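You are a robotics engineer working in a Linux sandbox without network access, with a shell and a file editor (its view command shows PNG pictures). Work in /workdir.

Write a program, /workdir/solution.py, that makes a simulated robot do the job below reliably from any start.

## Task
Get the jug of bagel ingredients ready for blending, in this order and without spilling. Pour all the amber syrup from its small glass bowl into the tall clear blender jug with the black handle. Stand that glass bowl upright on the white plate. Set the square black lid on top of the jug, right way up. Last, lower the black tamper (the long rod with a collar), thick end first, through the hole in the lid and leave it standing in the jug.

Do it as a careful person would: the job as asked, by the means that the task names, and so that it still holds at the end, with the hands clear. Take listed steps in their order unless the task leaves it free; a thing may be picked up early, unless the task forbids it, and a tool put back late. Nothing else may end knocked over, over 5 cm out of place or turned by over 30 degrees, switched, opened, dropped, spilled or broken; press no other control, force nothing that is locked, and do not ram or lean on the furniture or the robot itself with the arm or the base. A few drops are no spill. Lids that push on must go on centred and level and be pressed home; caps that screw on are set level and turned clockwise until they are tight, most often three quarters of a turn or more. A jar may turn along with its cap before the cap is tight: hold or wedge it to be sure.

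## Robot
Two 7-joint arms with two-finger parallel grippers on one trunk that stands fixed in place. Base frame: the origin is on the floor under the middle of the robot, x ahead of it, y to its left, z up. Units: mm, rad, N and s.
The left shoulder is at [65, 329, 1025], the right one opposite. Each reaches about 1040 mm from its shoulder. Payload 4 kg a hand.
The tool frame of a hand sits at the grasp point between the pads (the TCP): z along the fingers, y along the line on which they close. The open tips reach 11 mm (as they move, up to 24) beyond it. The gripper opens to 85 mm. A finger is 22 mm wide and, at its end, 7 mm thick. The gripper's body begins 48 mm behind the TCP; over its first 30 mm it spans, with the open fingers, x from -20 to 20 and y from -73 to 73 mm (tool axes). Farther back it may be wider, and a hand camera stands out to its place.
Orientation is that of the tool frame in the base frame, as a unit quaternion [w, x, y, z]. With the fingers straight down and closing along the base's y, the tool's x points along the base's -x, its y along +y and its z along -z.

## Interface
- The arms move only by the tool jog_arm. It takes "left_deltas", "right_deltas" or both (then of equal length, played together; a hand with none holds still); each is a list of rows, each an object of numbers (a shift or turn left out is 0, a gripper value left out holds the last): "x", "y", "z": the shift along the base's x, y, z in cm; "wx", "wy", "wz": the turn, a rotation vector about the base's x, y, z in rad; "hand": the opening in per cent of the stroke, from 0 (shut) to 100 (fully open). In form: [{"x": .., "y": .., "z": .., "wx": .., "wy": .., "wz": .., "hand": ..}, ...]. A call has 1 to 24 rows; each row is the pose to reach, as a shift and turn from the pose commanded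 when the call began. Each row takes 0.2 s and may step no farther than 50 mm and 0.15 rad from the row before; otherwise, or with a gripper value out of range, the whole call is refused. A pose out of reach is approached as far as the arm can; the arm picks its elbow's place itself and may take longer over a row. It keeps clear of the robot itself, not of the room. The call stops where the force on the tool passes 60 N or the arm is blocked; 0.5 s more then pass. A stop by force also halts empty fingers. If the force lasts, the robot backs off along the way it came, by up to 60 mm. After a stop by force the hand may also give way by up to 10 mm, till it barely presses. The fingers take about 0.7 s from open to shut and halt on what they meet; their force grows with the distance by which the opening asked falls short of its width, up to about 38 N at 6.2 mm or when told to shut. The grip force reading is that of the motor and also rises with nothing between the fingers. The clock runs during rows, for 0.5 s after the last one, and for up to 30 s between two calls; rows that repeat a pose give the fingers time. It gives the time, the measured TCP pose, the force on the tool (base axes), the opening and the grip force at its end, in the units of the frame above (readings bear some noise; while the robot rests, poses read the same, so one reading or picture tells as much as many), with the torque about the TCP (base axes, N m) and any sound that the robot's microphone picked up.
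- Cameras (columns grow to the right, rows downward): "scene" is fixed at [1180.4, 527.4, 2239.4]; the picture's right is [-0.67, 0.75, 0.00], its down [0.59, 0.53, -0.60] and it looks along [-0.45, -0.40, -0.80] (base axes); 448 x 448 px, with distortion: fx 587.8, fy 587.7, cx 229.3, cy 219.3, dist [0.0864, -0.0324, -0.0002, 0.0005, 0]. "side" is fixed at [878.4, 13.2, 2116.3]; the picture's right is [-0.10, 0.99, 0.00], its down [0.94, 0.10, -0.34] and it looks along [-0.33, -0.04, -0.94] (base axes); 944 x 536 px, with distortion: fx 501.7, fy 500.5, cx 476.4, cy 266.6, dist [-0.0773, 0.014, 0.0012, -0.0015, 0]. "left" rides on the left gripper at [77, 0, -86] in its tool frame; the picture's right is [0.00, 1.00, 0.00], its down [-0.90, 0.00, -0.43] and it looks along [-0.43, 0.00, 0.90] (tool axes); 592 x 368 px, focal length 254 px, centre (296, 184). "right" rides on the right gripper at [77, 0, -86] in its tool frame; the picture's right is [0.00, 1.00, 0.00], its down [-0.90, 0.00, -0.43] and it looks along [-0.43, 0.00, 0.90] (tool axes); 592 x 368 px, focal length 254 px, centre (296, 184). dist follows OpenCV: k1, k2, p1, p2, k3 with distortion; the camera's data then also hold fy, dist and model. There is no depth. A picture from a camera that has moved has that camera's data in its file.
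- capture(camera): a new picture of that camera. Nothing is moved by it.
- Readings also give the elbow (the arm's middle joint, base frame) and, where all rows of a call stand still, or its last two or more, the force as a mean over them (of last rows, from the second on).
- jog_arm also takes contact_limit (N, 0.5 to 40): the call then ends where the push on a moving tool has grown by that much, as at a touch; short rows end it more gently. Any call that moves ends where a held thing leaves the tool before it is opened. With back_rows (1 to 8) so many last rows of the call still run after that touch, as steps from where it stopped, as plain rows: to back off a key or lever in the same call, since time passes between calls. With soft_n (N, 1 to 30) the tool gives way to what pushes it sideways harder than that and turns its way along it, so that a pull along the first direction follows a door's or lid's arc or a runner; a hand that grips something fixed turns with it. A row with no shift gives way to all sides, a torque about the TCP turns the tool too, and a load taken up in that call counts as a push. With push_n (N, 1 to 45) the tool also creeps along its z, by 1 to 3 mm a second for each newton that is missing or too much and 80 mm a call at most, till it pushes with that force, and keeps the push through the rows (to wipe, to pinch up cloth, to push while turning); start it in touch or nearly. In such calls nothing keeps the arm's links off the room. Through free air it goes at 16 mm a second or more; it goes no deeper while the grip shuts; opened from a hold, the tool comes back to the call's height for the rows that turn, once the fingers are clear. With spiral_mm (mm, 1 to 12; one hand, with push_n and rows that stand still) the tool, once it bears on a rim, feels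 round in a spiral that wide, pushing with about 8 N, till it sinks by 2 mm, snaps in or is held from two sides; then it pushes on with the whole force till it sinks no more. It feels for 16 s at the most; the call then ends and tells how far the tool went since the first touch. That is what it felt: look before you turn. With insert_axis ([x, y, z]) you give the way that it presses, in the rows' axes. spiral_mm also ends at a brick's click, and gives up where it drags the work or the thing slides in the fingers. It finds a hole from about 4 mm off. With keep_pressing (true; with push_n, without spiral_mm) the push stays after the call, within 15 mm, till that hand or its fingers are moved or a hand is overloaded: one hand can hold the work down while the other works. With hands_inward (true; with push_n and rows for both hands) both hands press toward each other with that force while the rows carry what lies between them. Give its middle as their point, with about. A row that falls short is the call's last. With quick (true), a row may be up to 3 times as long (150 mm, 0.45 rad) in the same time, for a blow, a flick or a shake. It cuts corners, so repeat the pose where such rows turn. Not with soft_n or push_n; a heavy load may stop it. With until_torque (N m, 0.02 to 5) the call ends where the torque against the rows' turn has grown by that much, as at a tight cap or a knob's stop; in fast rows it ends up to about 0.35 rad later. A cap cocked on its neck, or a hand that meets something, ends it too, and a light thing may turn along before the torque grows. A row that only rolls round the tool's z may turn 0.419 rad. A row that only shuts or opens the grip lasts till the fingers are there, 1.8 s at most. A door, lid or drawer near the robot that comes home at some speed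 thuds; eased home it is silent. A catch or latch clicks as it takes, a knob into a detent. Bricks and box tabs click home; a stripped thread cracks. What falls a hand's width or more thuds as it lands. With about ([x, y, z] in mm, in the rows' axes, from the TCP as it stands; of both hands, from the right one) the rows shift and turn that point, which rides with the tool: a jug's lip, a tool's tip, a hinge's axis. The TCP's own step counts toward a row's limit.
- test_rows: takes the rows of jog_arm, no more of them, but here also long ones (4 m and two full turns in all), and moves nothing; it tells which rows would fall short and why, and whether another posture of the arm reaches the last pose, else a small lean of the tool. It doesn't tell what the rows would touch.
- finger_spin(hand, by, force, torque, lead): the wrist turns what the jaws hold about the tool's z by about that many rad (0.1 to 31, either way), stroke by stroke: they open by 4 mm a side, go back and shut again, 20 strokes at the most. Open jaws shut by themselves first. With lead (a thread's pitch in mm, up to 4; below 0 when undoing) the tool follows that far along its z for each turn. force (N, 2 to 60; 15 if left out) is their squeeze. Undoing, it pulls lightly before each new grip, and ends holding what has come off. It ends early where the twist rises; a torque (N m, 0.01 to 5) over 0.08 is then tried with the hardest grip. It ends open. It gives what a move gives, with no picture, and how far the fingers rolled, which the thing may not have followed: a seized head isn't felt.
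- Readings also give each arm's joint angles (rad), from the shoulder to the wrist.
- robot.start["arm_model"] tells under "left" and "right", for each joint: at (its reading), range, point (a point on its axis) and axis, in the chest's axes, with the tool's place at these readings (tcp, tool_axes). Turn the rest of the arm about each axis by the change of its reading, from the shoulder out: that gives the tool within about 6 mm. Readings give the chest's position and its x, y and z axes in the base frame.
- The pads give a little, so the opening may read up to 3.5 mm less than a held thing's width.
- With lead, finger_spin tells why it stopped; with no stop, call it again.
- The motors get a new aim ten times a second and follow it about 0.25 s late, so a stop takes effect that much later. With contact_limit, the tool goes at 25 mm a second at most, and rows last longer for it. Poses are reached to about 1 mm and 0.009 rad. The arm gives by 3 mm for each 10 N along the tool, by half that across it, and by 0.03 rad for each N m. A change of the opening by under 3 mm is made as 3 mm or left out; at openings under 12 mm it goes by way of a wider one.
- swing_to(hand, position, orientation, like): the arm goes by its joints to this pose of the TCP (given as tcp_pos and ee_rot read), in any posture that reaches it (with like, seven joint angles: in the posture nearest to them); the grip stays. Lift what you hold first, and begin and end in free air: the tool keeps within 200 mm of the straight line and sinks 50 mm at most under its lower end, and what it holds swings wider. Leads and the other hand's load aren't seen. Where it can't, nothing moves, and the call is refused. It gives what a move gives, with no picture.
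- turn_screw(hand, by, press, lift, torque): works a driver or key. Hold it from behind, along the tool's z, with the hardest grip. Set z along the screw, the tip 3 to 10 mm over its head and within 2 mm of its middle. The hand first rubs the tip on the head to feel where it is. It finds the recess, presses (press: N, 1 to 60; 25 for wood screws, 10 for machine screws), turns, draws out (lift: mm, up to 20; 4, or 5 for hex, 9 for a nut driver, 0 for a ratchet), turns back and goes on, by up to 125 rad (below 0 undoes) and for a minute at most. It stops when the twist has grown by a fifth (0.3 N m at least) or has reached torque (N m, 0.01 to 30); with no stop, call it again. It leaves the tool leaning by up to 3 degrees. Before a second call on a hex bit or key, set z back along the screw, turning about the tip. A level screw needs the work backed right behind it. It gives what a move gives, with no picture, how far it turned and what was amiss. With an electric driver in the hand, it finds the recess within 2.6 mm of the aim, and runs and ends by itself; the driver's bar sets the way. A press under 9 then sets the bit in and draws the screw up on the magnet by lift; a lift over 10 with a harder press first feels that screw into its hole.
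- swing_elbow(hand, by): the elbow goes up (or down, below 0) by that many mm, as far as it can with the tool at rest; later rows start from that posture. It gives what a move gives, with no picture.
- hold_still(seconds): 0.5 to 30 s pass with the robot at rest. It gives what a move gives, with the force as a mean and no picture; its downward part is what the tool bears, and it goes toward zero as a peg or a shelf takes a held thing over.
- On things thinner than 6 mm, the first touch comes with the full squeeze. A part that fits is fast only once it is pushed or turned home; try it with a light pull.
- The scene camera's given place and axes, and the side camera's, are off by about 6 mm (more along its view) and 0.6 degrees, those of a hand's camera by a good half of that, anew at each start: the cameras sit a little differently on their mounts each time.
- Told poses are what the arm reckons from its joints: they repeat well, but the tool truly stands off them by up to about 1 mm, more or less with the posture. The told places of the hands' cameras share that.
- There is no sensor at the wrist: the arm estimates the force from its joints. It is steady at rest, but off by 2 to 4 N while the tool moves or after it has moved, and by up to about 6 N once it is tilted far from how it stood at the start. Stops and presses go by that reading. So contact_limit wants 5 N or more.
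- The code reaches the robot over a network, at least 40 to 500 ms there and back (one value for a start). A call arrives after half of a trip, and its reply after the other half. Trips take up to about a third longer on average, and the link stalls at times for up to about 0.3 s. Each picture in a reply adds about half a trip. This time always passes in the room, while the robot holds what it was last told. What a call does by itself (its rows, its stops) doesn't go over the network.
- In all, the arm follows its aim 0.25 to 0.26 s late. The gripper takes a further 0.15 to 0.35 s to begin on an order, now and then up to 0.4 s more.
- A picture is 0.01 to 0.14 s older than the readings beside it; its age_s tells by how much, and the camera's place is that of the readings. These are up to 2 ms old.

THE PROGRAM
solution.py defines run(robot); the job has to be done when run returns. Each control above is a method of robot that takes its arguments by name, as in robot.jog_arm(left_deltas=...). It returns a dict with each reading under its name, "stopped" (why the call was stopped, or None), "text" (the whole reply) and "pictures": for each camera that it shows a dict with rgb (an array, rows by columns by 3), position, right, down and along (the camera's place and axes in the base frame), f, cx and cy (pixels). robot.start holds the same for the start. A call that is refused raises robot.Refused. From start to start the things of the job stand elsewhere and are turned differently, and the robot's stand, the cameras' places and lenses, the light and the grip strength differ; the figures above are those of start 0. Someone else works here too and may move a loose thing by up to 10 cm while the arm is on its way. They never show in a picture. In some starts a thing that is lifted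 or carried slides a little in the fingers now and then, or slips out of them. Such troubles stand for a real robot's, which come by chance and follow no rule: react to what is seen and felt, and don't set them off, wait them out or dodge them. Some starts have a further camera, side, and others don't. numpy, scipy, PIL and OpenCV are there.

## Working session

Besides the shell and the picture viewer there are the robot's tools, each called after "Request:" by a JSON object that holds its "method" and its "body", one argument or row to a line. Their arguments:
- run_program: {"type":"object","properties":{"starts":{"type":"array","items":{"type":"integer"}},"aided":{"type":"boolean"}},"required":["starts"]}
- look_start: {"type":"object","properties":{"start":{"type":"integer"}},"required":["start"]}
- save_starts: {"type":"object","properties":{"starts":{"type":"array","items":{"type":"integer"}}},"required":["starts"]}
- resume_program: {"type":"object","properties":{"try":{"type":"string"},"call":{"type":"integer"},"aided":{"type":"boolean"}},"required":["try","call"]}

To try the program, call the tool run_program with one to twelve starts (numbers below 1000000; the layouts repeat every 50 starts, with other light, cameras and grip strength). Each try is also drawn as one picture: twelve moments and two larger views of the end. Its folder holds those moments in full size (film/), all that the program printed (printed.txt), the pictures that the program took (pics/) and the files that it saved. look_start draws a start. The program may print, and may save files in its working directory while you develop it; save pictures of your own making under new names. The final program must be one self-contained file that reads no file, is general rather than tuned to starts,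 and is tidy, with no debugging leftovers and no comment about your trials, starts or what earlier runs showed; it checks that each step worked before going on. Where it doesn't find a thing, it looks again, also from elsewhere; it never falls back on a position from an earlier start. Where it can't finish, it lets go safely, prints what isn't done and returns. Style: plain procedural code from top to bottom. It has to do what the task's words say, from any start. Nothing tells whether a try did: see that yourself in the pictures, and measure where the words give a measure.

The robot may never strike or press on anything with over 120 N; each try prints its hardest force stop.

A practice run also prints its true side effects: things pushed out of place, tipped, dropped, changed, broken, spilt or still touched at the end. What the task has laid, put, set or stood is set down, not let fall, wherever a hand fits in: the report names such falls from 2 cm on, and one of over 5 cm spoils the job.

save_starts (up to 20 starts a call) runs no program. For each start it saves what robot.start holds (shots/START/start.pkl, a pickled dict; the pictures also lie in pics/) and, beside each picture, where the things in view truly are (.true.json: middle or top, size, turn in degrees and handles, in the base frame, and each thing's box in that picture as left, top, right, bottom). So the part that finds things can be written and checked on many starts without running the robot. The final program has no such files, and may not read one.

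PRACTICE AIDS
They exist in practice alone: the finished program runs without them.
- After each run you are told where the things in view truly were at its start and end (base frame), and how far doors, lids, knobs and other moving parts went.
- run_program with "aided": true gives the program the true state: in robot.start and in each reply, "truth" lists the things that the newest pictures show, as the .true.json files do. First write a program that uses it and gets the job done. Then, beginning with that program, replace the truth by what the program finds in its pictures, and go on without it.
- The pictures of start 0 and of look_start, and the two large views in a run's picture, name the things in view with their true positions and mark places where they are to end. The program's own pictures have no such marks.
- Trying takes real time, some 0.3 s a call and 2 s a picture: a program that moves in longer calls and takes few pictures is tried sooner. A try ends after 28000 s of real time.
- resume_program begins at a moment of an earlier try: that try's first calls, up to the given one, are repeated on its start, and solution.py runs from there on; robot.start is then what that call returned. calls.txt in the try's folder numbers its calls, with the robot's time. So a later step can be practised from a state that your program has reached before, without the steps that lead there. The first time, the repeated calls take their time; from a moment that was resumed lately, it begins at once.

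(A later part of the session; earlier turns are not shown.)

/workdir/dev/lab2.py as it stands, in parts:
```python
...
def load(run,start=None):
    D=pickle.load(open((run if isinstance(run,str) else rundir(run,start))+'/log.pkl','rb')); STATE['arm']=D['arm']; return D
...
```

Request:
{"method": "run_program", "body": {
  "starts": [40,41,42,43,44,45,46,47,48,49],
  "aided": false
}}

```text
start 40: the program ran to its end; ended at 224 s after 109 calls; force stops 0; side effects: none; picture: runs/045_start40/film.png
truly, at the start (base frame, mm): glass syrup bowl middle [711.0, 403.0, 935.0], turned 127.0 degrees; blender jug middle [608.0, -46.0, 1055.0], turned -22.0 degrees; side plate middle [830.0, 170.0, 920.0], turned -90.0 degrees; blender lid middle [565.0, -366.0, 942.0], turned 24.0 degrees; blender tamper middle [805.0, -207.0, 944.0], turned -142.0 degrees
truly, at the end (base frame, mm): glass syrup bowl middle [832.0, 170.0, 941.0], turned 133.0 degrees; blender jug middle [609.0, -46.0, 1055.0], turned -22.0 degrees; side plate middle [830.0, 170.0, 920.0], turned -90.0 degrees; blender lid middle [634.0, -38.0, 1211.0], turned 67.0 degrees; blender tamper middle [634.0, -36.0, 1201.0], turned -23.0 degrees
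truly, parts that move: baking unit top drawer slides from 0 (shut) to 380 (open) mm: 0 at the start, 0 to 0 on the way, 0 at the end; kitchen scale tare button slides from 0 (shut) to 2 (open) mm: -0 at the start, -0 to -0 on the way, -0 at the end; bowl cupboard drawer slides from 0 (shut) to 380 (open) mm: 0 at the start, 0 to 0 on the way, 0 at the end
Done.

start 41: the program ran to its end; ended at 245 s after 122 calls; force stops 0; side effects: none; picture: runs/045_start41/film.png
truly, at the start (base frame, mm): glass syrup bowl middle [487.0, 241.0, 935.0], turned 137.0 degrees; blender jug middle [512.0, -99.0, 1055.0], turned -90.0 degrees; side plate middle [680.0, 120.0, 920.0], turned -90.0 degrees; blender lid middle [395.0, -365.0, 942.0], turned 76.0 degrees; blender tamper middle [655.0, -257.0, 944.0], turned -142.0 degrees; pink ring mould middle [750.0, 394.0, 923.0], turned -90.0 degrees; bowl cupboard drawer middle [559.0, -425.0, 734.0], slid to 0.0 (shut 0.0, open 380.0)
truly, at the end (base frame, mm): glass syrup bowl middle [679.0, 118.0, 941.0], turned 150.0 degrees; blender jug middle [512.0, -99.0, 1055.0], turned -89.0 degrees; side plate middle [680.0, 120.0, 920.0], turned -90.0 degrees; blender lid middle [529.0, -120.0, 1212.0], turned 0.0 degrees; blender tamper middle [530.0, -118.0, 1201.0], turned -25.0 degrees
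truly, parts that move: bowl cupboard drawer slides from 0 (shut) to 380 (open) mm: 0 at the start, 0 to 0 on the way, 0 at the end; kitchen scale tare button slides from 0 (shut) to 2 (open) mm: -0 at the start, -0 to -0 on the way, -0 at the end; baking unit top drawer slides from 0 (shut) to 380 (open) mm: 0 at the start, 0 to 0 on the way, 0 at the end
Done.

start 42: the program ran to its end; ended at 271 s after 132 calls; force stops 0; side effects: none; picture: runs/045_start42/film.png
truly, at the start (base frame, mm): glass syrup bowl middle [593.0, 322.0, 935.0], turned -52.0 degrees; blender jug middle [648.0, 29.0, 1055.0], turned -169.0 degrees; side plate middle [880.0, 220.0, 920.0], turned -90.0 degrees; blender lid middle [643.0, -226.0, 942.0], turned -2.0 degrees; blender tamper middle [855.0, -157.0, 944.0], turned -142.0 degrees
truly, at the end (base frame, mm): glass syrup bowl middle [857.0, 224.0, 941.0], turned -32.0 degrees; blender jug middle [649.0, 29.0, 1055.0], turned -169.0 degrees; side plate middle [880.0, 220.0, 920.0], turned -90.0 degrees; blender lid middle [633.0, 5.0, 1212.0], turned 10.0 degrees; blender tamper middle [635.0, 5.0, 1201.0], turned -19.0 degrees
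truly, parts that move: baking unit top drawer slides from 0 (shut) to 380 (open) mm: 0 at the start, 0 to 0 on the way, 0 at the end; bowl cupboard drawer slides from 0 (shut) to 380 (open) mm: 0 at the start, 0 to 0 on the way, 0 at the end; kitchen scale tare button slides from 0 (shut) to 2 (open) mm: -0 at the start, -0 to -0 on the way, -0 at the end
Done.

start 43: the program ran to its end; ended at 246 s after 109 calls; force stops 0; side effects: none; picture: runs/045_start43/film.png
truly, at the start (base frame, mm): glass syrup bowl middle [508.0, 366.0, 935.0], turned -34.0 degrees; blender jug middle [535.0, 23.0, 1055.0], turned -72.0 degrees; side plate middle [780.0, 220.0, 920.0], turned -90.0 degrees; blender lid middle [558.0, -319.0, 942.0], turned 130.0 degrees; blender tamper middle [755.0, -157.0, 944.0], turned -142.0 degrees
truly, at the end (base frame, mm): glass syrup bowl middle [781.0, 217.0, 941.0], turned -27.0 degrees; blender jug middle [535.0, 22.0, 1055.0], turned -72.0 degrees; side plate middle [780.0, 220.0, 920.0], turned -90.0 degrees; blender lid middle [559.0, 14.0, 1212.0], turned -162.0 degrees; blender tamper middle [557.0, 10.0, 1201.0], turned -14.0 degrees
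truly, parts that move: kitchen scale tare button slides from 0 (shut) to 2 (open) mm: -0 at the start, -0 to -0 on the way, -0 at the end; baking unit top drawer slides from 0 (shut) to 380 (open) mm: 0 at the start, 0 to 0 on the way, 0 at the end
Done.

start 44: the program ran to its end; ended at 260 s after 118 calls; force stops 0; side effects: none; picture: runs/045_start44/film.png
truly, at the start (base frame, mm): glass syrup bowl middle [434.0, 178.0, 935.0], turned 171.0 degrees; blender jug middle [528.0, -124.0, 1055.0], turned -39.0 degrees; side plate middle [730.0, 120.0, 920.0], turned -90.0 degrees; blender lid middle [489.0, -440.0, 942.0], turned 60.0 degrees; blender tamper middle [705.0, -257.0, 944.0], turned -142.0 degrees
truly, at the end (base frame, mm): glass syrup bowl middle [729.0, 118.0, 941.0], turned -175.0 degrees; blender jug middle [528.0, -123.0, 1055.0], turned -38.0 degrees; side plate middle [730.0, 120.0, 920.0], turned -90.0 degrees; blender lid middle [555.0, -123.0, 1212.0], turned 51.0 degrees; blender tamper middle [555.0, -122.0, 1201.0], turned -26.0 degrees
truly, parts that move: baking unit top drawer slides from 0 (shut) to 380 (open) mm: 0 at the start, 0 to 0 on the way, 0 at the end; kitchen scale tare button slides from 0 (shut) to 2 (open) mm: -0 at the start, -0 to -0 on the way, -0 at the end
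Done.

start 45: the program ran to its end; ended at 242 s after 107 calls; force stops 0; side effects: none; picture: runs/045_start45/film.png
truly, at the start (base frame, mm): glass syrup bowl middle [519.0, 347.0, 935.0], turned 42.0 degrees; blender jug middle [562.0, -48.0, 1055.0], turned 0.0 degrees; side plate middle [730.0, 170.0, 920.0], turned -90.0 degrees; blender lid middle [553.0, -325.0, 942.0], turned -178.0 degrees; blender tamper middle [705.0, -207.0, 944.0], turned -142.0 degrees
truly, at the end (base frame, mm): glass syrup bowl middle [731.0, 170.0, 941.0], turned 43.0 degrees; blender jug middle [562.0, -48.0, 1055.0], turned 0.0 degrees; side plate middle [730.0, 170.0, 920.0], turned -90.0 degrees; blender lid middle [582.0, -27.0, 1212.0], turned 179.0 degrees; blender tamper middle [580.0, -28.0, 1201.0], turned -9.0 degrees
truly, parts that move: kitchen scale tare button slides from 0 (shut) to 2 (open) mm: -0 at the start, -0 to -0 on the way, -0 at the end
Done.

start 46: the program ran to its end; ended at 242 s after 114 calls; force stops 0; side effects: none; picture: runs/045_start46/film.png
truly, at the start (base frame, mm): glass syrup bowl middle [565.0, 363.0, 935.0], turned -121.0 degrees; blender jug middle [575.0, -33.0, 1055.0], turned 148.0 degrees; side plate middle [830.0, 170.0, 920.0], turned -90.0 degrees; blender lid middle [580.0, -361.0, 942.0], turned 6.0 degrees; blender tamper middle [805.0, -207.0, 944.0], turned -142.0 degrees
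truly, at the end (base frame, mm): glass syrup bowl middle [831.0, 166.0, 941.0], turned -137.0 degrees; blender jug middle [575.0, -33.0, 1055.0], turned 148.0 degrees; side plate middle [830.0, 170.0, 920.0], turned -90.0 degrees; blender lid middle [551.0, -42.0, 1211.0], turned 57.0 degrees; blender tamper middle [551.0, -40.0, 1201.0], turned -37.0 degrees
truly, parts that move: baking unit top drawer slides from 0 (shut) to 380 (open) mm: 0 at the start, 0 to 0 on the way, 0 at the end; kitchen scale tare button slides from 0 (shut) to 2 (open) mm: -0 at the start, -0 to -0 on the way, -0 at the end; bowl cupboard drawer slides from 0 (shut) to 380 (open) mm: 0 at the start, 0 to 0 on the way, 0 at the end
Done.

start 47: the program ran to its end; ended at 224 s after 109 calls; force stops 0; side effects: none; picture: runs/045_start47/film.png
truly, at the start (base frame, mm): glass syrup bowl middle [593.0, 433.0, 935.0], turned -140.0 degrees; blender jug middle [567.0, 2.0, 1055.0], turned 169.0 degrees; side plate middle [830.0, 170.0, 920.0], turned -90.0 degrees; blender lid middle [598.0, -326.0, 942.0], turned 166.0 degrees; blender tamper middle [805.0, -207.0, 944.0], turned -142.0 degrees
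truly, at the end (base frame, mm): glass syrup bowl middle [833.0, 162.0, 941.0], turned -169.0 degrees; blender jug middle [567.0, 2.0, 1055.0], turned 170.0 degrees; side plate middle [830.0, 170.0, 920.0], turned -90.0 degrees; blender lid middle [543.0, -11.0, 1211.0], turned -101.0 degrees; blender tamper middle [544.0, -14.0, 1201.0], turned -33.0 degrees
truly, parts that move: baking unit top drawer slides from 0 (shut) to 380 (open) mm: 0 at the start, 0 to 0 on the way, 0 at the end; kitchen scale tare button slides from 0 (shut) to 2 (open) mm: -0 at the start, -0 to -0 on the way, -0 at the end
Done.

start 48: the program ran to its end; ended at 232 s after 114 calls; force stops 0; side effects: none; picture: runs/045_start48/film.png
truly, at the start (base frame, mm): glass syrup bowl middle [537.0, 330.0, 935.0], turned 162.0 degrees; blender jug middle [585.0, -59.0, 1055.0], turned 86.0 degrees; side plate middle [830.0, 170.0, 920.0], turned -90.0 degrees; blender lid middle [568.0, -345.0, 942.0], turned 125.0 degrees; blender tamper middle [805.0, -207.0, 944.0], turned -142.0 degrees
truly, at the end (base frame, mm): glass syrup bowl middle [830.0, 168.0, 941.0], turned 145.0 degrees; blender jug middle [585.0, -59.0, 1055.0], turned 86.0 degrees; side plate middle [830.0, 170.0, 920.0], turned -90.0 degrees; blender lid middle [570.0, -37.0, 1212.0], turned 175.0 degrees; blender tamper middle [569.0, -38.0, 1201.0], turned -31.0 degrees
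truly, parts that move: baking unit top drawer slides from 0 (shut) to 380 (open) mm: 0 at the start, 0 to 0 on the way, 0 at the end; kitchen scale tare button slides from 0 (shut) to 2 (open) mm: -0 at the start, -0 to -0 on the way, -0 at the end
Done.

start 49: the program ran to its end; ended at 226 s after 112 calls; force stops 0; side effects: none; picture: runs/045_start49/film.png
truly, at the start (base frame, mm): glass syrup bowl middle [637.0, 347.0, 935.0], turned -161.0 degrees; blender jug middle [566.0, -20.0, 1055.0], turned 145.0 degrees; side plate middle [830.0, 170.0, 920.0], turned -90.0 degrees; blender lid middle [587.0, -371.0, 942.0], turned 11.0 degrees; blender tamper middle [805.0, -207.0, 944.0], turned -142.0 degrees
truly, at the end (base frame, mm): glass syrup bowl middle [828.0, 174.0, 941.0], turned -173.0 degrees; blender jug middle [566.0, -20.0, 1055.0], turned 146.0 degrees; side plate middle [830.0, 170.0, 920.0], turned -90.0 degrees; blender lid middle [542.0, -28.0, 1211.0], turned 55.0 degrees; blender tamper middle [541.0, -26.0, 1201.0], turned -29.0 degrees
truly, parts that move: baking unit top drawer slides from 0 (shut) to 380 (open) mm: 0 at the start, 0 to 0 on the way, 0 at the end; kitchen scale tare button slides from 0 (shut) to 2 (open) mm: -0 at the start, -0 to -0 on the way, -0 at the end; bowl cupboard drawer slides from 0 (shut) to 380 (open) mm: 0 at the start, 0 to 0 on the way, 0 at the end
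Done.
```

View /workdir/runs/045_start42/film.png

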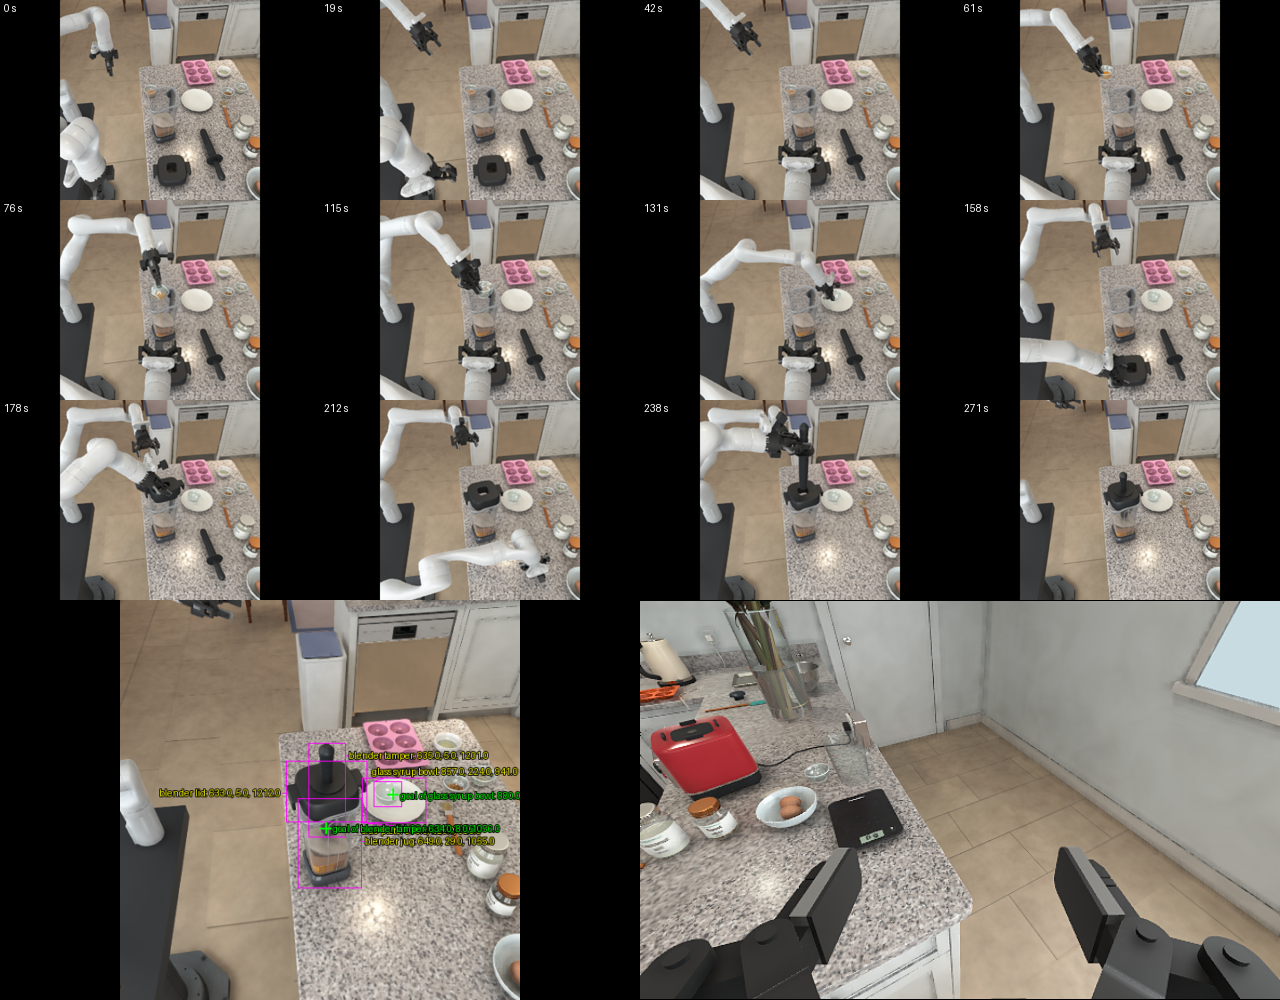

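```bash
cd /workdir && ls runs/045_start42 runs/045_start42/film runs/045_start42/pics | head -100; for s in 40 41 42 43 44 45 46 47 48 49; do echo $s $(cat runs/045_start$s/printed.txt | tr '\n' ' ') $(grep -ci "stop" runs/045_start$s/calls.txt); done; python -c "
from PIL import Image
print(Image.open('runs/045_start42/film.png').size)"
```

```text
runs/045_start42:
calls.txt
film
film.png
pics
printed.txt
solution.py

runs/045_start42/film:
00_0s.png
01_19s.png
02_42s.png
03_61s.png
04_76s.png
05_115s.png
06_131s.png
07_158s.png
08_178s.png
09_212s.png
10_238s.png
11_271s.png

runs/045_start42/pics:
000_left.json
000_left.png
000_right.json
000_right.png
000_scene.json
000_scene.png
000_side.json
000_side.png
001_left.json
001_left.png
003_left.json
003_left.png
006_left.json
006_left.png
008_left.json
008_left.png
009_right.json
009_right.png
011_right.json
011_right.png
012_right.json
012_right.png
015_right.json
015_right.png
016_right.json
016_right.png
017_right.json
017_right.png
020_right.json
020_right.png
022_right.json
022_right.png
026_left.json
026_left.png
028_left.json
028_left.png
035_left.json
035_left.png
036_right.json
036_right.png
040_left.json
040_left.png
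041_right.json
041_right.png
044_right.json
044_right.png
057_left.json
057_left.png
059_left.json
059_left.png
061_left.json
061_left.png
072_left.json
072_left.png
076_right.json
076_right.png
079_right.json
079_right.png
080_right.json
080_right.png
081_right.json
081_right.png
087_right.json
087_right.png
088_left.json
088_left.png
091_left.json
091_left.png
092_right.json
092_right.png
094_right.json
094_right.png
095_right.json
095_right.png
097_left.json
097_left.png
098_right.json
40 Done. 0
41 Done. 0
42 Done. 0
43 Done. 0
44 Done. 0
45 Done. 0
46 Done. 0
47 Done. 0
48 Done. 0
49 Done. 0
(1280, 1000)
```

```bash
cd /workdir && sed -n 1,135p runs/045_start42/calls.txt | cut -c1-110 | awk '{printf "%s | ", $0} END{print ""}' | cut -c1-7000; python - <<'E'
from PIL import Image, ImageDraw
import glob
W=Image.new('RGB',(5*400,2*400))
for i,s in enumerate(range(40,50)):
    f=sorted(glob.glob(f'runs/045_start{s}/film/*.png'))[-1]
    im=Image.open(f).convert('RGB'); print(s,im.size)
    im=im.resize((400,400)) if im.size[0]==im.size[1] else im.resize((400,int(400*im.size[1]/im.size[0])))
    ImageDraw.Draw(im).text((4,4),str(s),fill='yellow')
    W.paste(im,(i%5*400,i//5*400))
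W.save('v/ends.png')
E
```

```text
1 0.2 s capture | 2 4.3 s jog_arm | 3 4.7 s capture | 4 8.5 s jog_arm | 5 8.9 s capture | 6 11.3 s jog_arm | 7 11.6 s capture | 8 14.0 s capture | 9 14.5 s capture | 10 15.0 s capture | 11 19.1 s jog_arm | 12 19.4 s capture | 13 20.0 s capture | 14 20.5 s capture | 15 24.4 s jog_arm | 16 24.7 s capture | 17 27.0 s jog_arm | 18 27.3 s capture | 19 41.7 s jog_arm | 20 44.3 s jog_arm | 21 44.6 s capture | 22 46.7 s jog_arm | 23 47.0 s capture | 24 48.2 s jog_arm | 25 51.5 s jog_arm | 26 53.7 s jog_arm | 27 55.9 s jog_arm | 28 56.2 s capture | 29 56.8 s capture | 30 61.4 s jog_arm | 31 65.4 s jog_arm | 32 65.7 s capture | 33 66.2 s capture | 34 69.3 s jog_arm | 35 69.6 s capture | 36 75.5 s jog_arm | 37 81.1 s jog_arm | 38 107.0 s hold_still | 39 111.2 s jog_arm | 40 115.4 s jog_arm | 41 119.6 s jog_arm | 42 123.4 s jog_arm | 43 123.7 s capture | 44 126.4 s jog_arm | 45 126.7 s capture | 46 129.1 s jog_arm | 47 129.4 s capture | 48 131.4 s jog_arm | 49 132.5 s jog_arm | 50 135.4 s jog_arm | 51 136.9 s hold_still | 52 138.8 s jog_arm | 53 140.2 s hold_still | 54 142.3 s jog_arm | 55 144.7 s jog_arm | 56 145.0 s capture | 57 148.8 s jog_arm | 58 155.9 s jog_arm | 59 156.2 s capture | 60 158.4 s jog_arm | 61 158.8 s capture | 62 159.3 s capture | 63 159.8 s capture | 64 161.1 s jog_arm | 65 164.3 s jog_arm | 66 166.5 s jog_arm | 67 168.7 s jog_arm | 68 169.1 s capture | 69 169.6 s capture | 70 173.6 s jog_arm | 71 177.2 s jog_arm | 72 177.5 s capture | 73 178.0 s capture | 74 178.6 s capture | 75 179.1 s capture | 76 181.2 s jog_arm | 77 181.6 s capture | 78 182.1 s capture | 79 182.6 s capture | 80 183.2 s capture | 81 184.5 s jog_arm | 82 188.4 s jog_arm | 83 189.8 s hold_still | 84 192.0 s jog_arm | 85 194.5 s jog_arm | 86 194.8 s capture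 | 87 195.3 s capture | 88 195.8 s capture | 89 196.4 s capture | 90 198.4 s jog_arm | 91 202.6 s jog_arm | 92 202.9 s capture | 93 203.5 s capture | 94 204.0 s capture | 95 206.1 s jog_arm | 96 206.4 s capture | 97 206.9 s capture | 98 208.3 s jog_arm | 99 211.6 s jog_arm | 100 214.0 s jog_arm | 101 216.2 s jog_arm | 102 216.5 s capture | 103 217.1 s capture | 104 217.6 s capture | 105 219.2 s jog_arm | 106 223.4 s jog_arm | 107 227.0 s jog_arm | 108 227.3 s capture | 109 228.1 s capture | 110 234.2 s jog_arm | 111 234.6 s capture | 112 235.1 s capture | 113 238.0 s jog_arm | 114 238.3 s capture | 115 238.8 s capture | 116 239.3 s capture | 117 241.3 s jog_arm | 118 241.6 s capture | 119 242.1 s capture | 120 242.7 s capture | 121 243.9 s jog_arm | 122 249.6 s jog_arm | 123 255.2 s jog_arm | 124 256.7 s hold_still | 125 258.9 s jog_arm | 126 261.3 s jog_arm | 127 261.6 s capture | 128 262.2 s capture | 129 262.7 s capture | 130 263.2 s capture | 131 266.9 s jog_arm | 132 271.0 s jog_arm | 
40 (640, 400)
41 (640, 400)
42 (640, 400)
43 (640, 400)
44 (640, 400)
45 (640, 400)
46 (640, 400)
47 (640, 400)
48 (640, 400)
49 (640, 400)
```

View /workdir/v/ends.png

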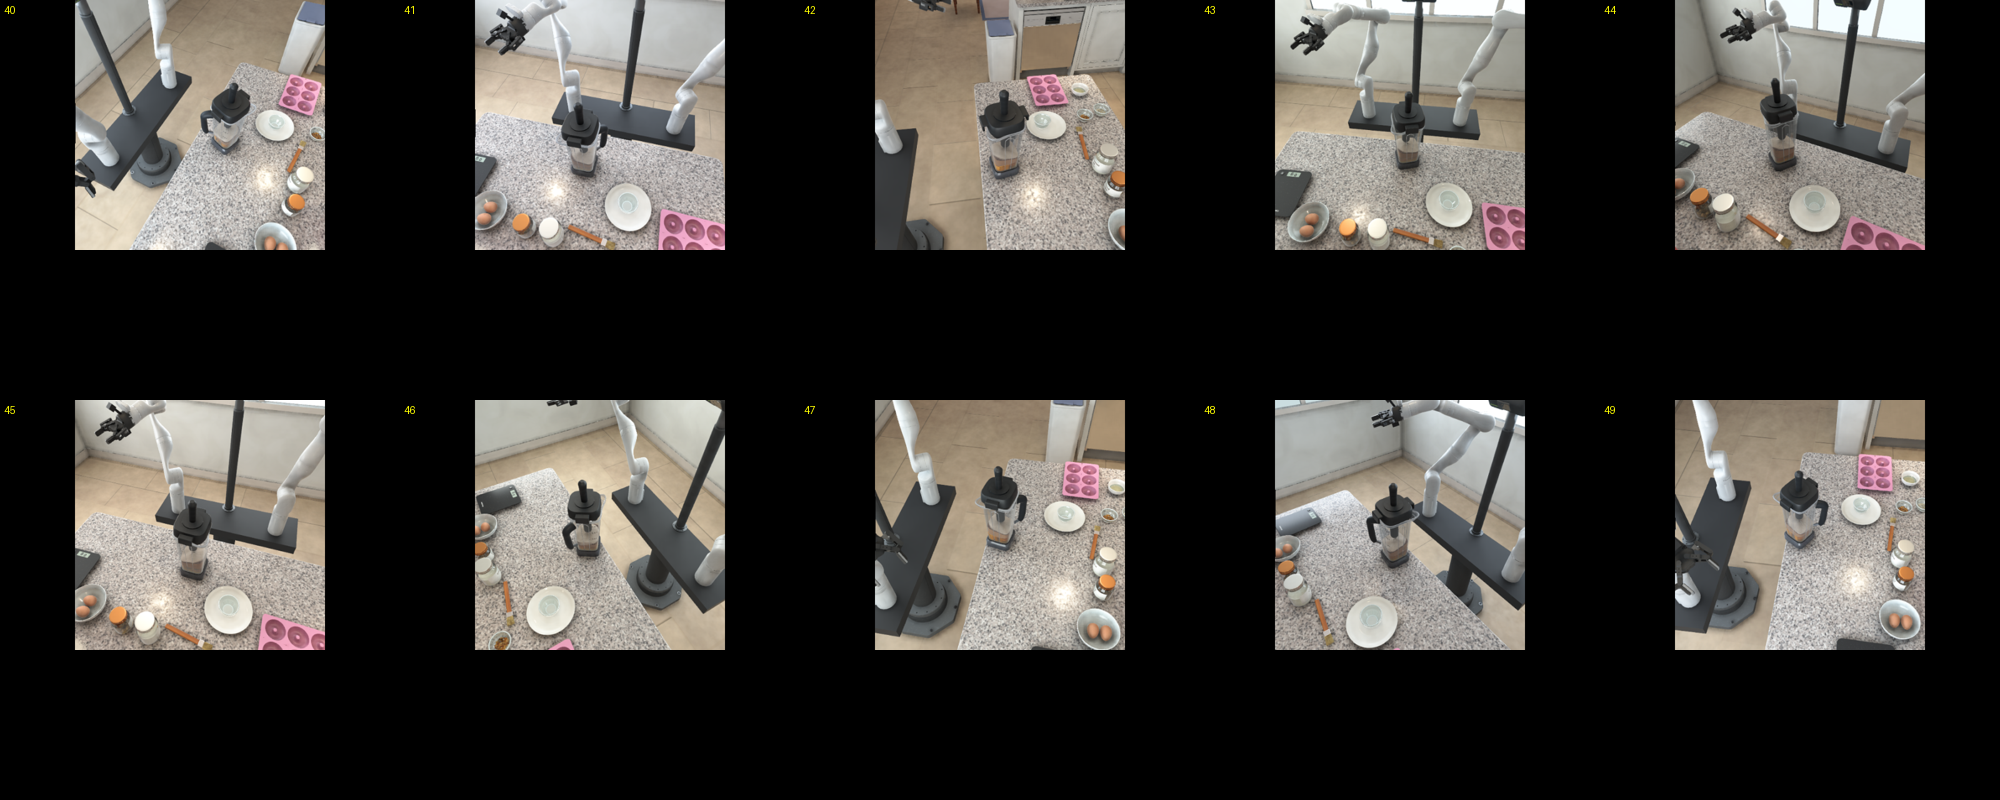

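```bash
cd /workdir && python - <<'E'
from PIL import Image, ImageDraw
import glob, json, numpy as np
bowl={40:(832,170),41:(679,118),42:(857,224),43:(781,217),44:(729,118),45:(731,170),46:(831,166),47:(833,162),48:(830,168),49:(828,174)}
W=Image.new('RGB',(5*320,2*320))
for i,(s,xy) in enumerate(bowl.items()):
    p=np.array([*xy,941.]); c=[]
    for f in sorted(glob.glob(f'runs/045_start{s}/pics/*_left.json')):
        j=json.load(open(f)); 
        d=p-np.array(j['position']); z=d@np.array(j['along'])
        if z>50 and np.linalg.norm(d)<260:
            c.append((f,296+254*(d@np.array(j['right']))/z,184+254*(d@np.array(j['down']))/z))
    f,u,v=c[-1]
    im=Image.open(f[:-4]+'png').convert('RGB').crop((int(u-90),int(v-90),int(u+90),int(v+90))).resize((320,320),Image.LANCZOS)
    ImageDraw.Draw(im).text((4,4),str(s),fill='red')
    W.paste(im,(i%5*320,i//5*320))
W.save('v/bowls.png')
E
cmp solution.py runs/045_start40/solution.py && echo same
```

```text
same
```

View /workdir/v/bowls.png

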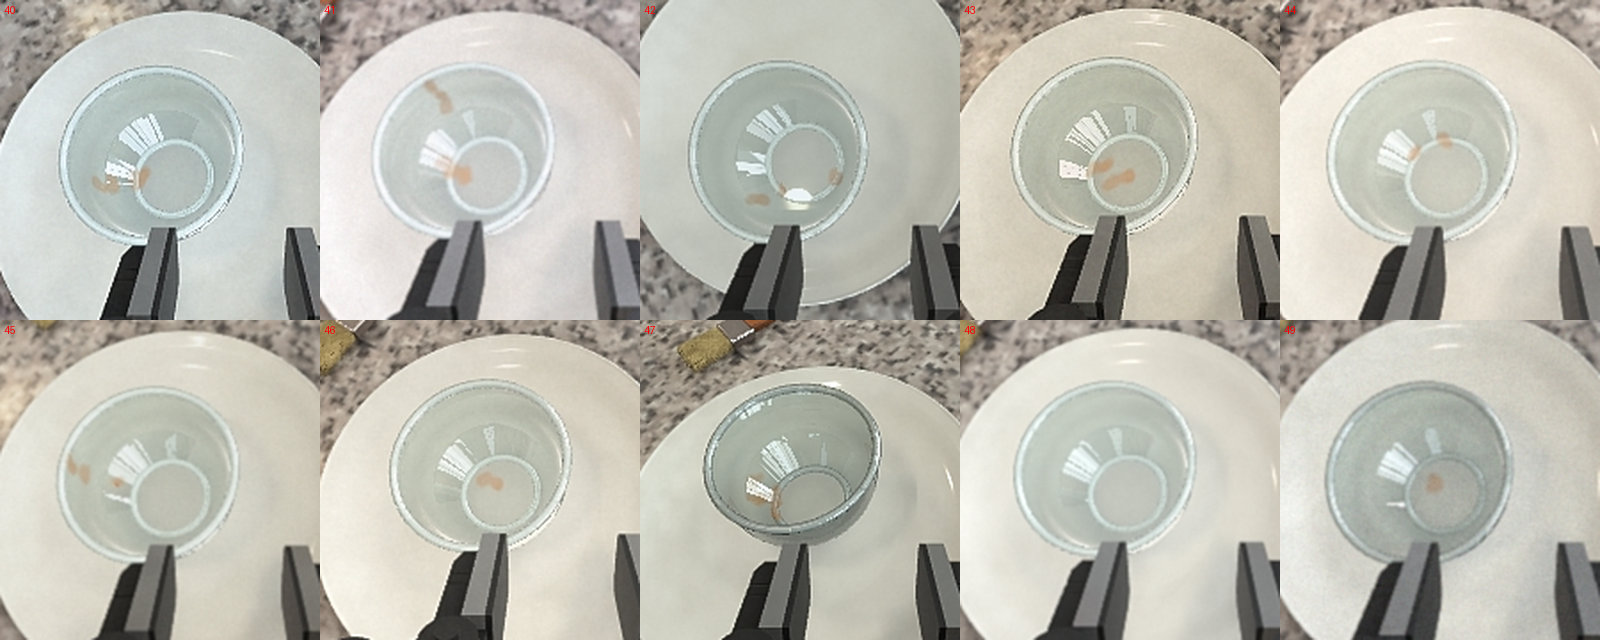

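```bash
cd /workdir && ls runs/045_start47/pics/*_left.png | tr '\n' ' '; echo; sed -n 30,60p runs/045_start47/calls.txt | awk '{printf "%s | ", $0} END{print ""}'; python - <<'E'
from PIL import Image, ImageDraw
import glob, json, numpy as np
p=np.array([833,162,941.]); c=[]
for f in sorted(glob.glob('runs/045_start47/pics/*_left.json')):
    j=json.load(open(f)); d=p-np.array(j['position'])
    print(f[-13:],np.round(j['position']),np.round(j['along'],2),round(np.linalg.norm(d)), j.get('age_s'))
    if np.linalg.norm(d)<300: c.append(f)
c=c[-4:]
W=Image.new('RGB',(2*592,2*368))
for i,f in enumerate(c):
    im=Image.open(f[:-4]+'png').convert('RGB'); ImageDraw.Draw(im).text((4,4),f[-13:],fill='red'); W.paste(im,(i%2*592,i//2*368))
W.save('v/b47.png')
E
ls /workdir /workdir/dev
```

```text
runs/045_start47/pics/000_left.png runs/045_start47/pics/001_left.png runs/045_start47/pics/003_left.png runs/045_start47/pics/006_left.png runs/045_start47/pics/008_left.png runs/045_start47/pics/021_left.png runs/045_start47/pics/023_left.png runs/045_start47/pics/030_left.png runs/045_start47/pics/035_left.png runs/045_start47/pics/052_left.png runs/045_start47/pics/053_left.png runs/045_start47/pics/055_left.png runs/045_start47/pics/066_left.png runs/045_start47/pics/079_left.png runs/045_start47/pics/083_left.png runs/045_start47/pics/086_left.png runs/045_start47/pics/096_left.png runs/045_start47/pics/114_left.png runs/045_start47/pics/117_left.png runs/045_start47/pics/120_left.png runs/045_start47/pics/129_left.png 
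30 57.0 s jog_arm | 31 57.0 s capture | 32 62.5 s jog_arm | 33 67.9 s jog_arm | 34 93.5 s hold_still | 35 97.4 s jog_arm | 36 101.4 s jog_arm | 37 105.3 s jog_arm | 38 108.7 s jog_arm | 39 108.8 s capture | 40 109.6 s capture | 41 111.7 s jog_arm | 42 111.8 s capture | 43 113.5 s jog_arm | 44 114.3 s jog_arm | 45 116.6 s jog_arm | 46 117.8 s hold_still | 47 119.4 s jog_arm | 48 120.6 s hold_still | 49 122.3 s jog_arm | 50 124.5 s jog_arm | 51 124.5 s capture | 52 127.5 s jog_arm | 53 133.5 s jog_arm | 54 133.6 s capture | 55 135.2 s jog_arm | 56 135.3 s capture | 57 136.2 s jog_arm | 58 139.1 s jog_arm | 59 141.1 s jog_arm | 60 143.1 s jog_arm | 
000_left.json [ 228.  566. 1216.] [ 0.43  0.   -0.9 ] 777 0.03
001_left.json [ 228.  565. 1217.] [ 0.43  0.   -0.9 ] 777 0.04
003_left.json [ 419.  421. 1244.] [ 0.24 -0.43 -0.87] 574 0.035
006_left.json [ 439.  346. 1246.] [ 0.2  -0.   -0.98] 531 0.018
008_left.json [ 418.  311. 1396.] [ 0.26 -0.14 -0.95] 634 0.027
021_left.json [ 488.  428. 1157.] [ 0.3  -0.08 -0.95] 486 0.015
023_left.json [ 523.  409. 1117.] [ 0.3  -0.09 -0.95] 434 0.024
030_left.json [ 555.  392. 1137.] [ 0.31 -0.08 -0.95] 411 0.022
035_left.json [ 517.  -41. 1400.] [ 0.22 -0.18 -0.96] 593 0.035
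052_left.json [ 786.  137. 1186.] [ 0.28 -0.12 -0.95] 251 0.043
053_left.json [ 786.  138. 1186.] [ 0.28 -0.12 -0.95] 250 0.036
055_left.json [ 764.  162. 1113.] [ 0.44 -0.29 -0.85] 185 0.039
066_left.json [ 710.  211. 1133.] [ 0.42 -0.29 -0.86] 234 0.028
079_left.json [ 490.  304. 1366.] [ 0.13 -0.74 -0.66] 564 0.045
083_left.json [ 490.  304. 1366.] [ 0.13 -0.74 -0.66] 564 0.036
086_left.json [ 490.  304. 1366.] [ 0.13 -0.74 -0.66] 564 0.019
096_left.json [ 490.  304. 1366.] [ 0.13 -0.74 -0.66] 564 0.014
114_left.json [ 484.  336. 1388.] [ 0.15 -0.86 -0.49] 593 0.038
117_left.json [ 484.  336. 1388.] [ 0.15 -0.86 -0.49] 593 0.03
120_left.json [ 484.  336. 1388.] [ 0.15 -0.86 -0.49] 593 0.026
129_left.json [ 484.  336. 1388.] [ 0.15 -0.86 -0.49] 593 0.037
/workdir:
dev
mont.py
old
pics
runs
shots
show.py
solution.py
start0
tab.py
v

/workdir/dev:
aid.py
an.py
base.py
build.py
cal.py
d.sh
dbg.py
drop.py
drop2.py
e1.py
e2.py
fitjug.py
fitshape.py
job.py
kin.py
lab.py
lab2.py
mk.sh
mk2.sh
mkx4.py
mock.py
motion.py
rep.py
shapes.py
t1.py
t10.py
t11.py
t12.py
t13.py
t14.py
t15.py
t16.py
t17.py
t18.py
t19.py
t2.py
t20.py
t21.py
t22.py
t3.py
t30.py
t31.py
t32.py
t33.py
t34.py
t35.py
t36.py
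t37.py
t38.py
t39.py
t4.py
t5.py
t6.py
t7.py
t8.py
t9.py
ts.py
vision.py
x1.py
x2.py
x3.py
x4.py
x5.py
```

View /workdir/v/b47.png

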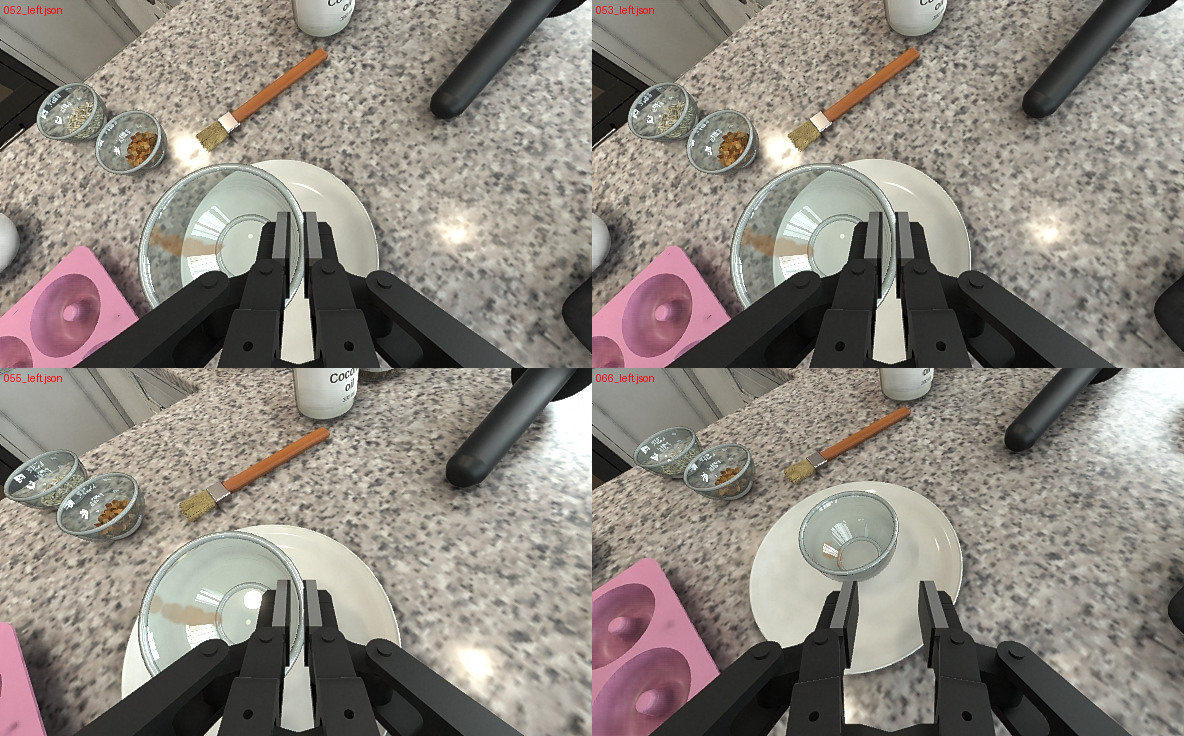

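```bash
cd /workdir && wc -l dev/x?.py dev/e?.py && head -60 dev/x2.py && ls runs | tr '\n' ' ' | cut -c1-1200; python - <<'E'
from PIL import Image, ImageDraw
import glob, json, numpy as np
c=['runs/045_start47/pics/%s_left.png'%k for k in ('030','035','052','055')]
W=Image.new('RGB',(2*750,2*600))
for i,f in enumerate(c):
    im=Image.open(f).convert('RGB').crop((100,128,400,368)).resize((750,600),Image.LANCZOS); ImageDraw.Draw(im).text((4,4),f[-13:],fill='red'); W.paste(im,(i%2*750,i//2*600))
W.save('v/b47.png')
E
```

```text
   16 dev/x1.py
   62 dev/x2.py
   17 dev/x3.py
   31 dev/x4.py
   26 dev/x5.py
   31 dev/e1.py
   51 dev/e2.py
  234 total

ZC = 910.0
def true_pose(name):
    if LOG == [] or LOG[-1]["cam"] != "scene" or LOG[-1]["t"] != STATE["reply"]["time_s"]: snap("scene", "scene")
    t = truth(name); c = np.array(t["centre"])
    yaw = np.radians(t["yaw"])
    if name == "jug":
        yaw -= np.radians(135); c = c - 25 * heading(yaw)
    if name == "tamper":
        u = unit([0.0, -1, 0.125]); T = shift(c - 147.5 * u); T[:3, :3] = np.c_[X, np.cross(u, X), u]; return T
    return shift([c[0], c[1], t["foot_top_z"][0]]) @ turn(yaw * Z)

def posts_of(W, skip=()):
    P = [[1300, 0, 1000, ZC], [0, 0, 70, 2000]]
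    j = W["jug"]
    for x, r, top in ((0, 84, 289), (-85, 28, 289), (108, 22, 255)):
        P.append([*apply(j, [x, 0, 0])[:2], r, ZC + top])
    for n, r, top in (("bowl", 44, 50), ("lid", 88, 64), ("plate", 100, 20)):
        if n not in skip: P.append([*W[n][:2, 3], r, W[n][2, 3] + top])
    return np.array(P, float)

def look_goals(hand, point, dist, yaws, pitches, off=0.3):
    out = []
    for y in yaws:
        for p in pitches:
            T = aimed(point, y, p)
            d = T[:3, :3] @ np.array([-np.sin(off), 0, np.cos(off)])
            T[:3, 3] = point - dist * d - T[:3, :3] @ CAMERA_AT
            out.append([T])
    return out

def run(robot):
    STATE.update(robot=robot, reply=robot.start, arm={h: arm_model(robot.start, h) for h in SIDE})
    try:
        job()
    except Stuck as e:
        print(e)
    finally:
        dump()

def job():
    W = {n: true_pose(n) for n in ("jug", "bowl", "lid", "plate", "tamper")}
    P0 = np.array([[1300, 0, 1000, ZC], [0, 0, 70, 2000]], float)
    r = STATE["robot"].test_rows(left_deltas=[{"x": 5}, {"x": 20, "wz": 0.5}, {"x": 90, "wz": 0.5}])
    debug({k: v for k, v in r.items() if k not in ("truth", "pictures")})
    r = STATE["robot"].test_rows(left_deltas=[{"x": 2}])
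    debug({k: v for k, v in r.items() if k not in ("truth", "pictures")})
    for h in SIDE:
        s = SIDE[h]
        LOG.append(dict(tag="cal", cam=h, pic=STATE["robot"].start["pictures"][h], tool={h: tool_pose(h) for h in SIDE}, gap={h: 85 for h in SIDE}, truth=None, t=0, q={h: joints(h) for h in SIDE}))
        travel(h, [[aimed([440, 345 * s, 1160], 0, 0.3) @ turn(r * Z)] for r in (-1.5, 1.5)], P0); snap(h, "cal")
        travel(h, [[aimed([430, 345 * s, 1130], 0, 0.65)]], P0); snap(h, "cal")
        travel(h, [[aimed([420, 310 * s, 1280], -0.5 * s, 0.75)]], P0)
    snap("left", "survey"); snap("right", "survey")
    W = {n: true_pose(n) for n in ("jug", "bowl", "lid", "plate", "tamper")}
    J = W["jug"][:3, 3]
    travel("left", look_goals("left", W["bowl"][:3, 3] + 40 * Z, 230, [-1, -0.5, 0], [0.45], 0.35), posts_of(W)); snap("left", "bowl_look")
    travel("left", look_goals("left", J + 130 * Z, 400, [-0.8, -1.1, -1.4], [1.1], 0.2), posts_of(W)); snap("left", "jug")
    travel("right", look_goals("right", W["lid"][:3, 3] + 50 * Z, 280, [-0.5, 0, 0.5, 1], [0.45], 0.25), posts_of(W)); snap("right", "lid_look")
    travel("right", look_goals("right", apply(W["tamper"], [0, 0, 170]), 300, [-0.5, 0, 0.5], [0.7], 0.25), posts_of(W), opening=85); snap("right", "tamper_look")
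003_start2 004_start2 005_start2 006_start2 007_start2 008_start2 009_start0 009_start1 009_start10 009_start12 009_start3 009_start5 009_start6 009_start7 010_start1 010_start12 010_start15 010_start19 010_start23 010_start30 010_start34 010_start8 011_start1 012_start0 012_start2 012_start3 012_start4 012_start5 012_start6 012_start7 012_start8 013_start1 014_start1 015_start1 016_start1 017_start0 017_start2 017_start3 017_start4 017_start6 018_start10 018_start11 018_start12 018_start13 018_start14 018_start15 018_start16 018_start17 018_start18 018_start19 018_start20 018_start9 019_start21 019_start22 019_start23 019_start24 019_start25 019_start26 019_start27 019_start28 019_start29 019_start30 019_start31 019_start32 020_start1 020_start33 020_start34 020_start35 020_start36 020_start37 020_start38 020_start39 020_start5 021_start57 021_start58 021_start60 021_start61 021_start62 021_start63 021_start64 021_start83 021_start86 021_start87 022_start0 022_start2 022_start3 022_start4 023_start3 024_start50 024_start51 024_start52 024_start53 024_start54 024_start55 024_start56 024_start59 024_start65 024_start66 024_start67 024_start68 025_start69 025_start70 025_start71 025_
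```

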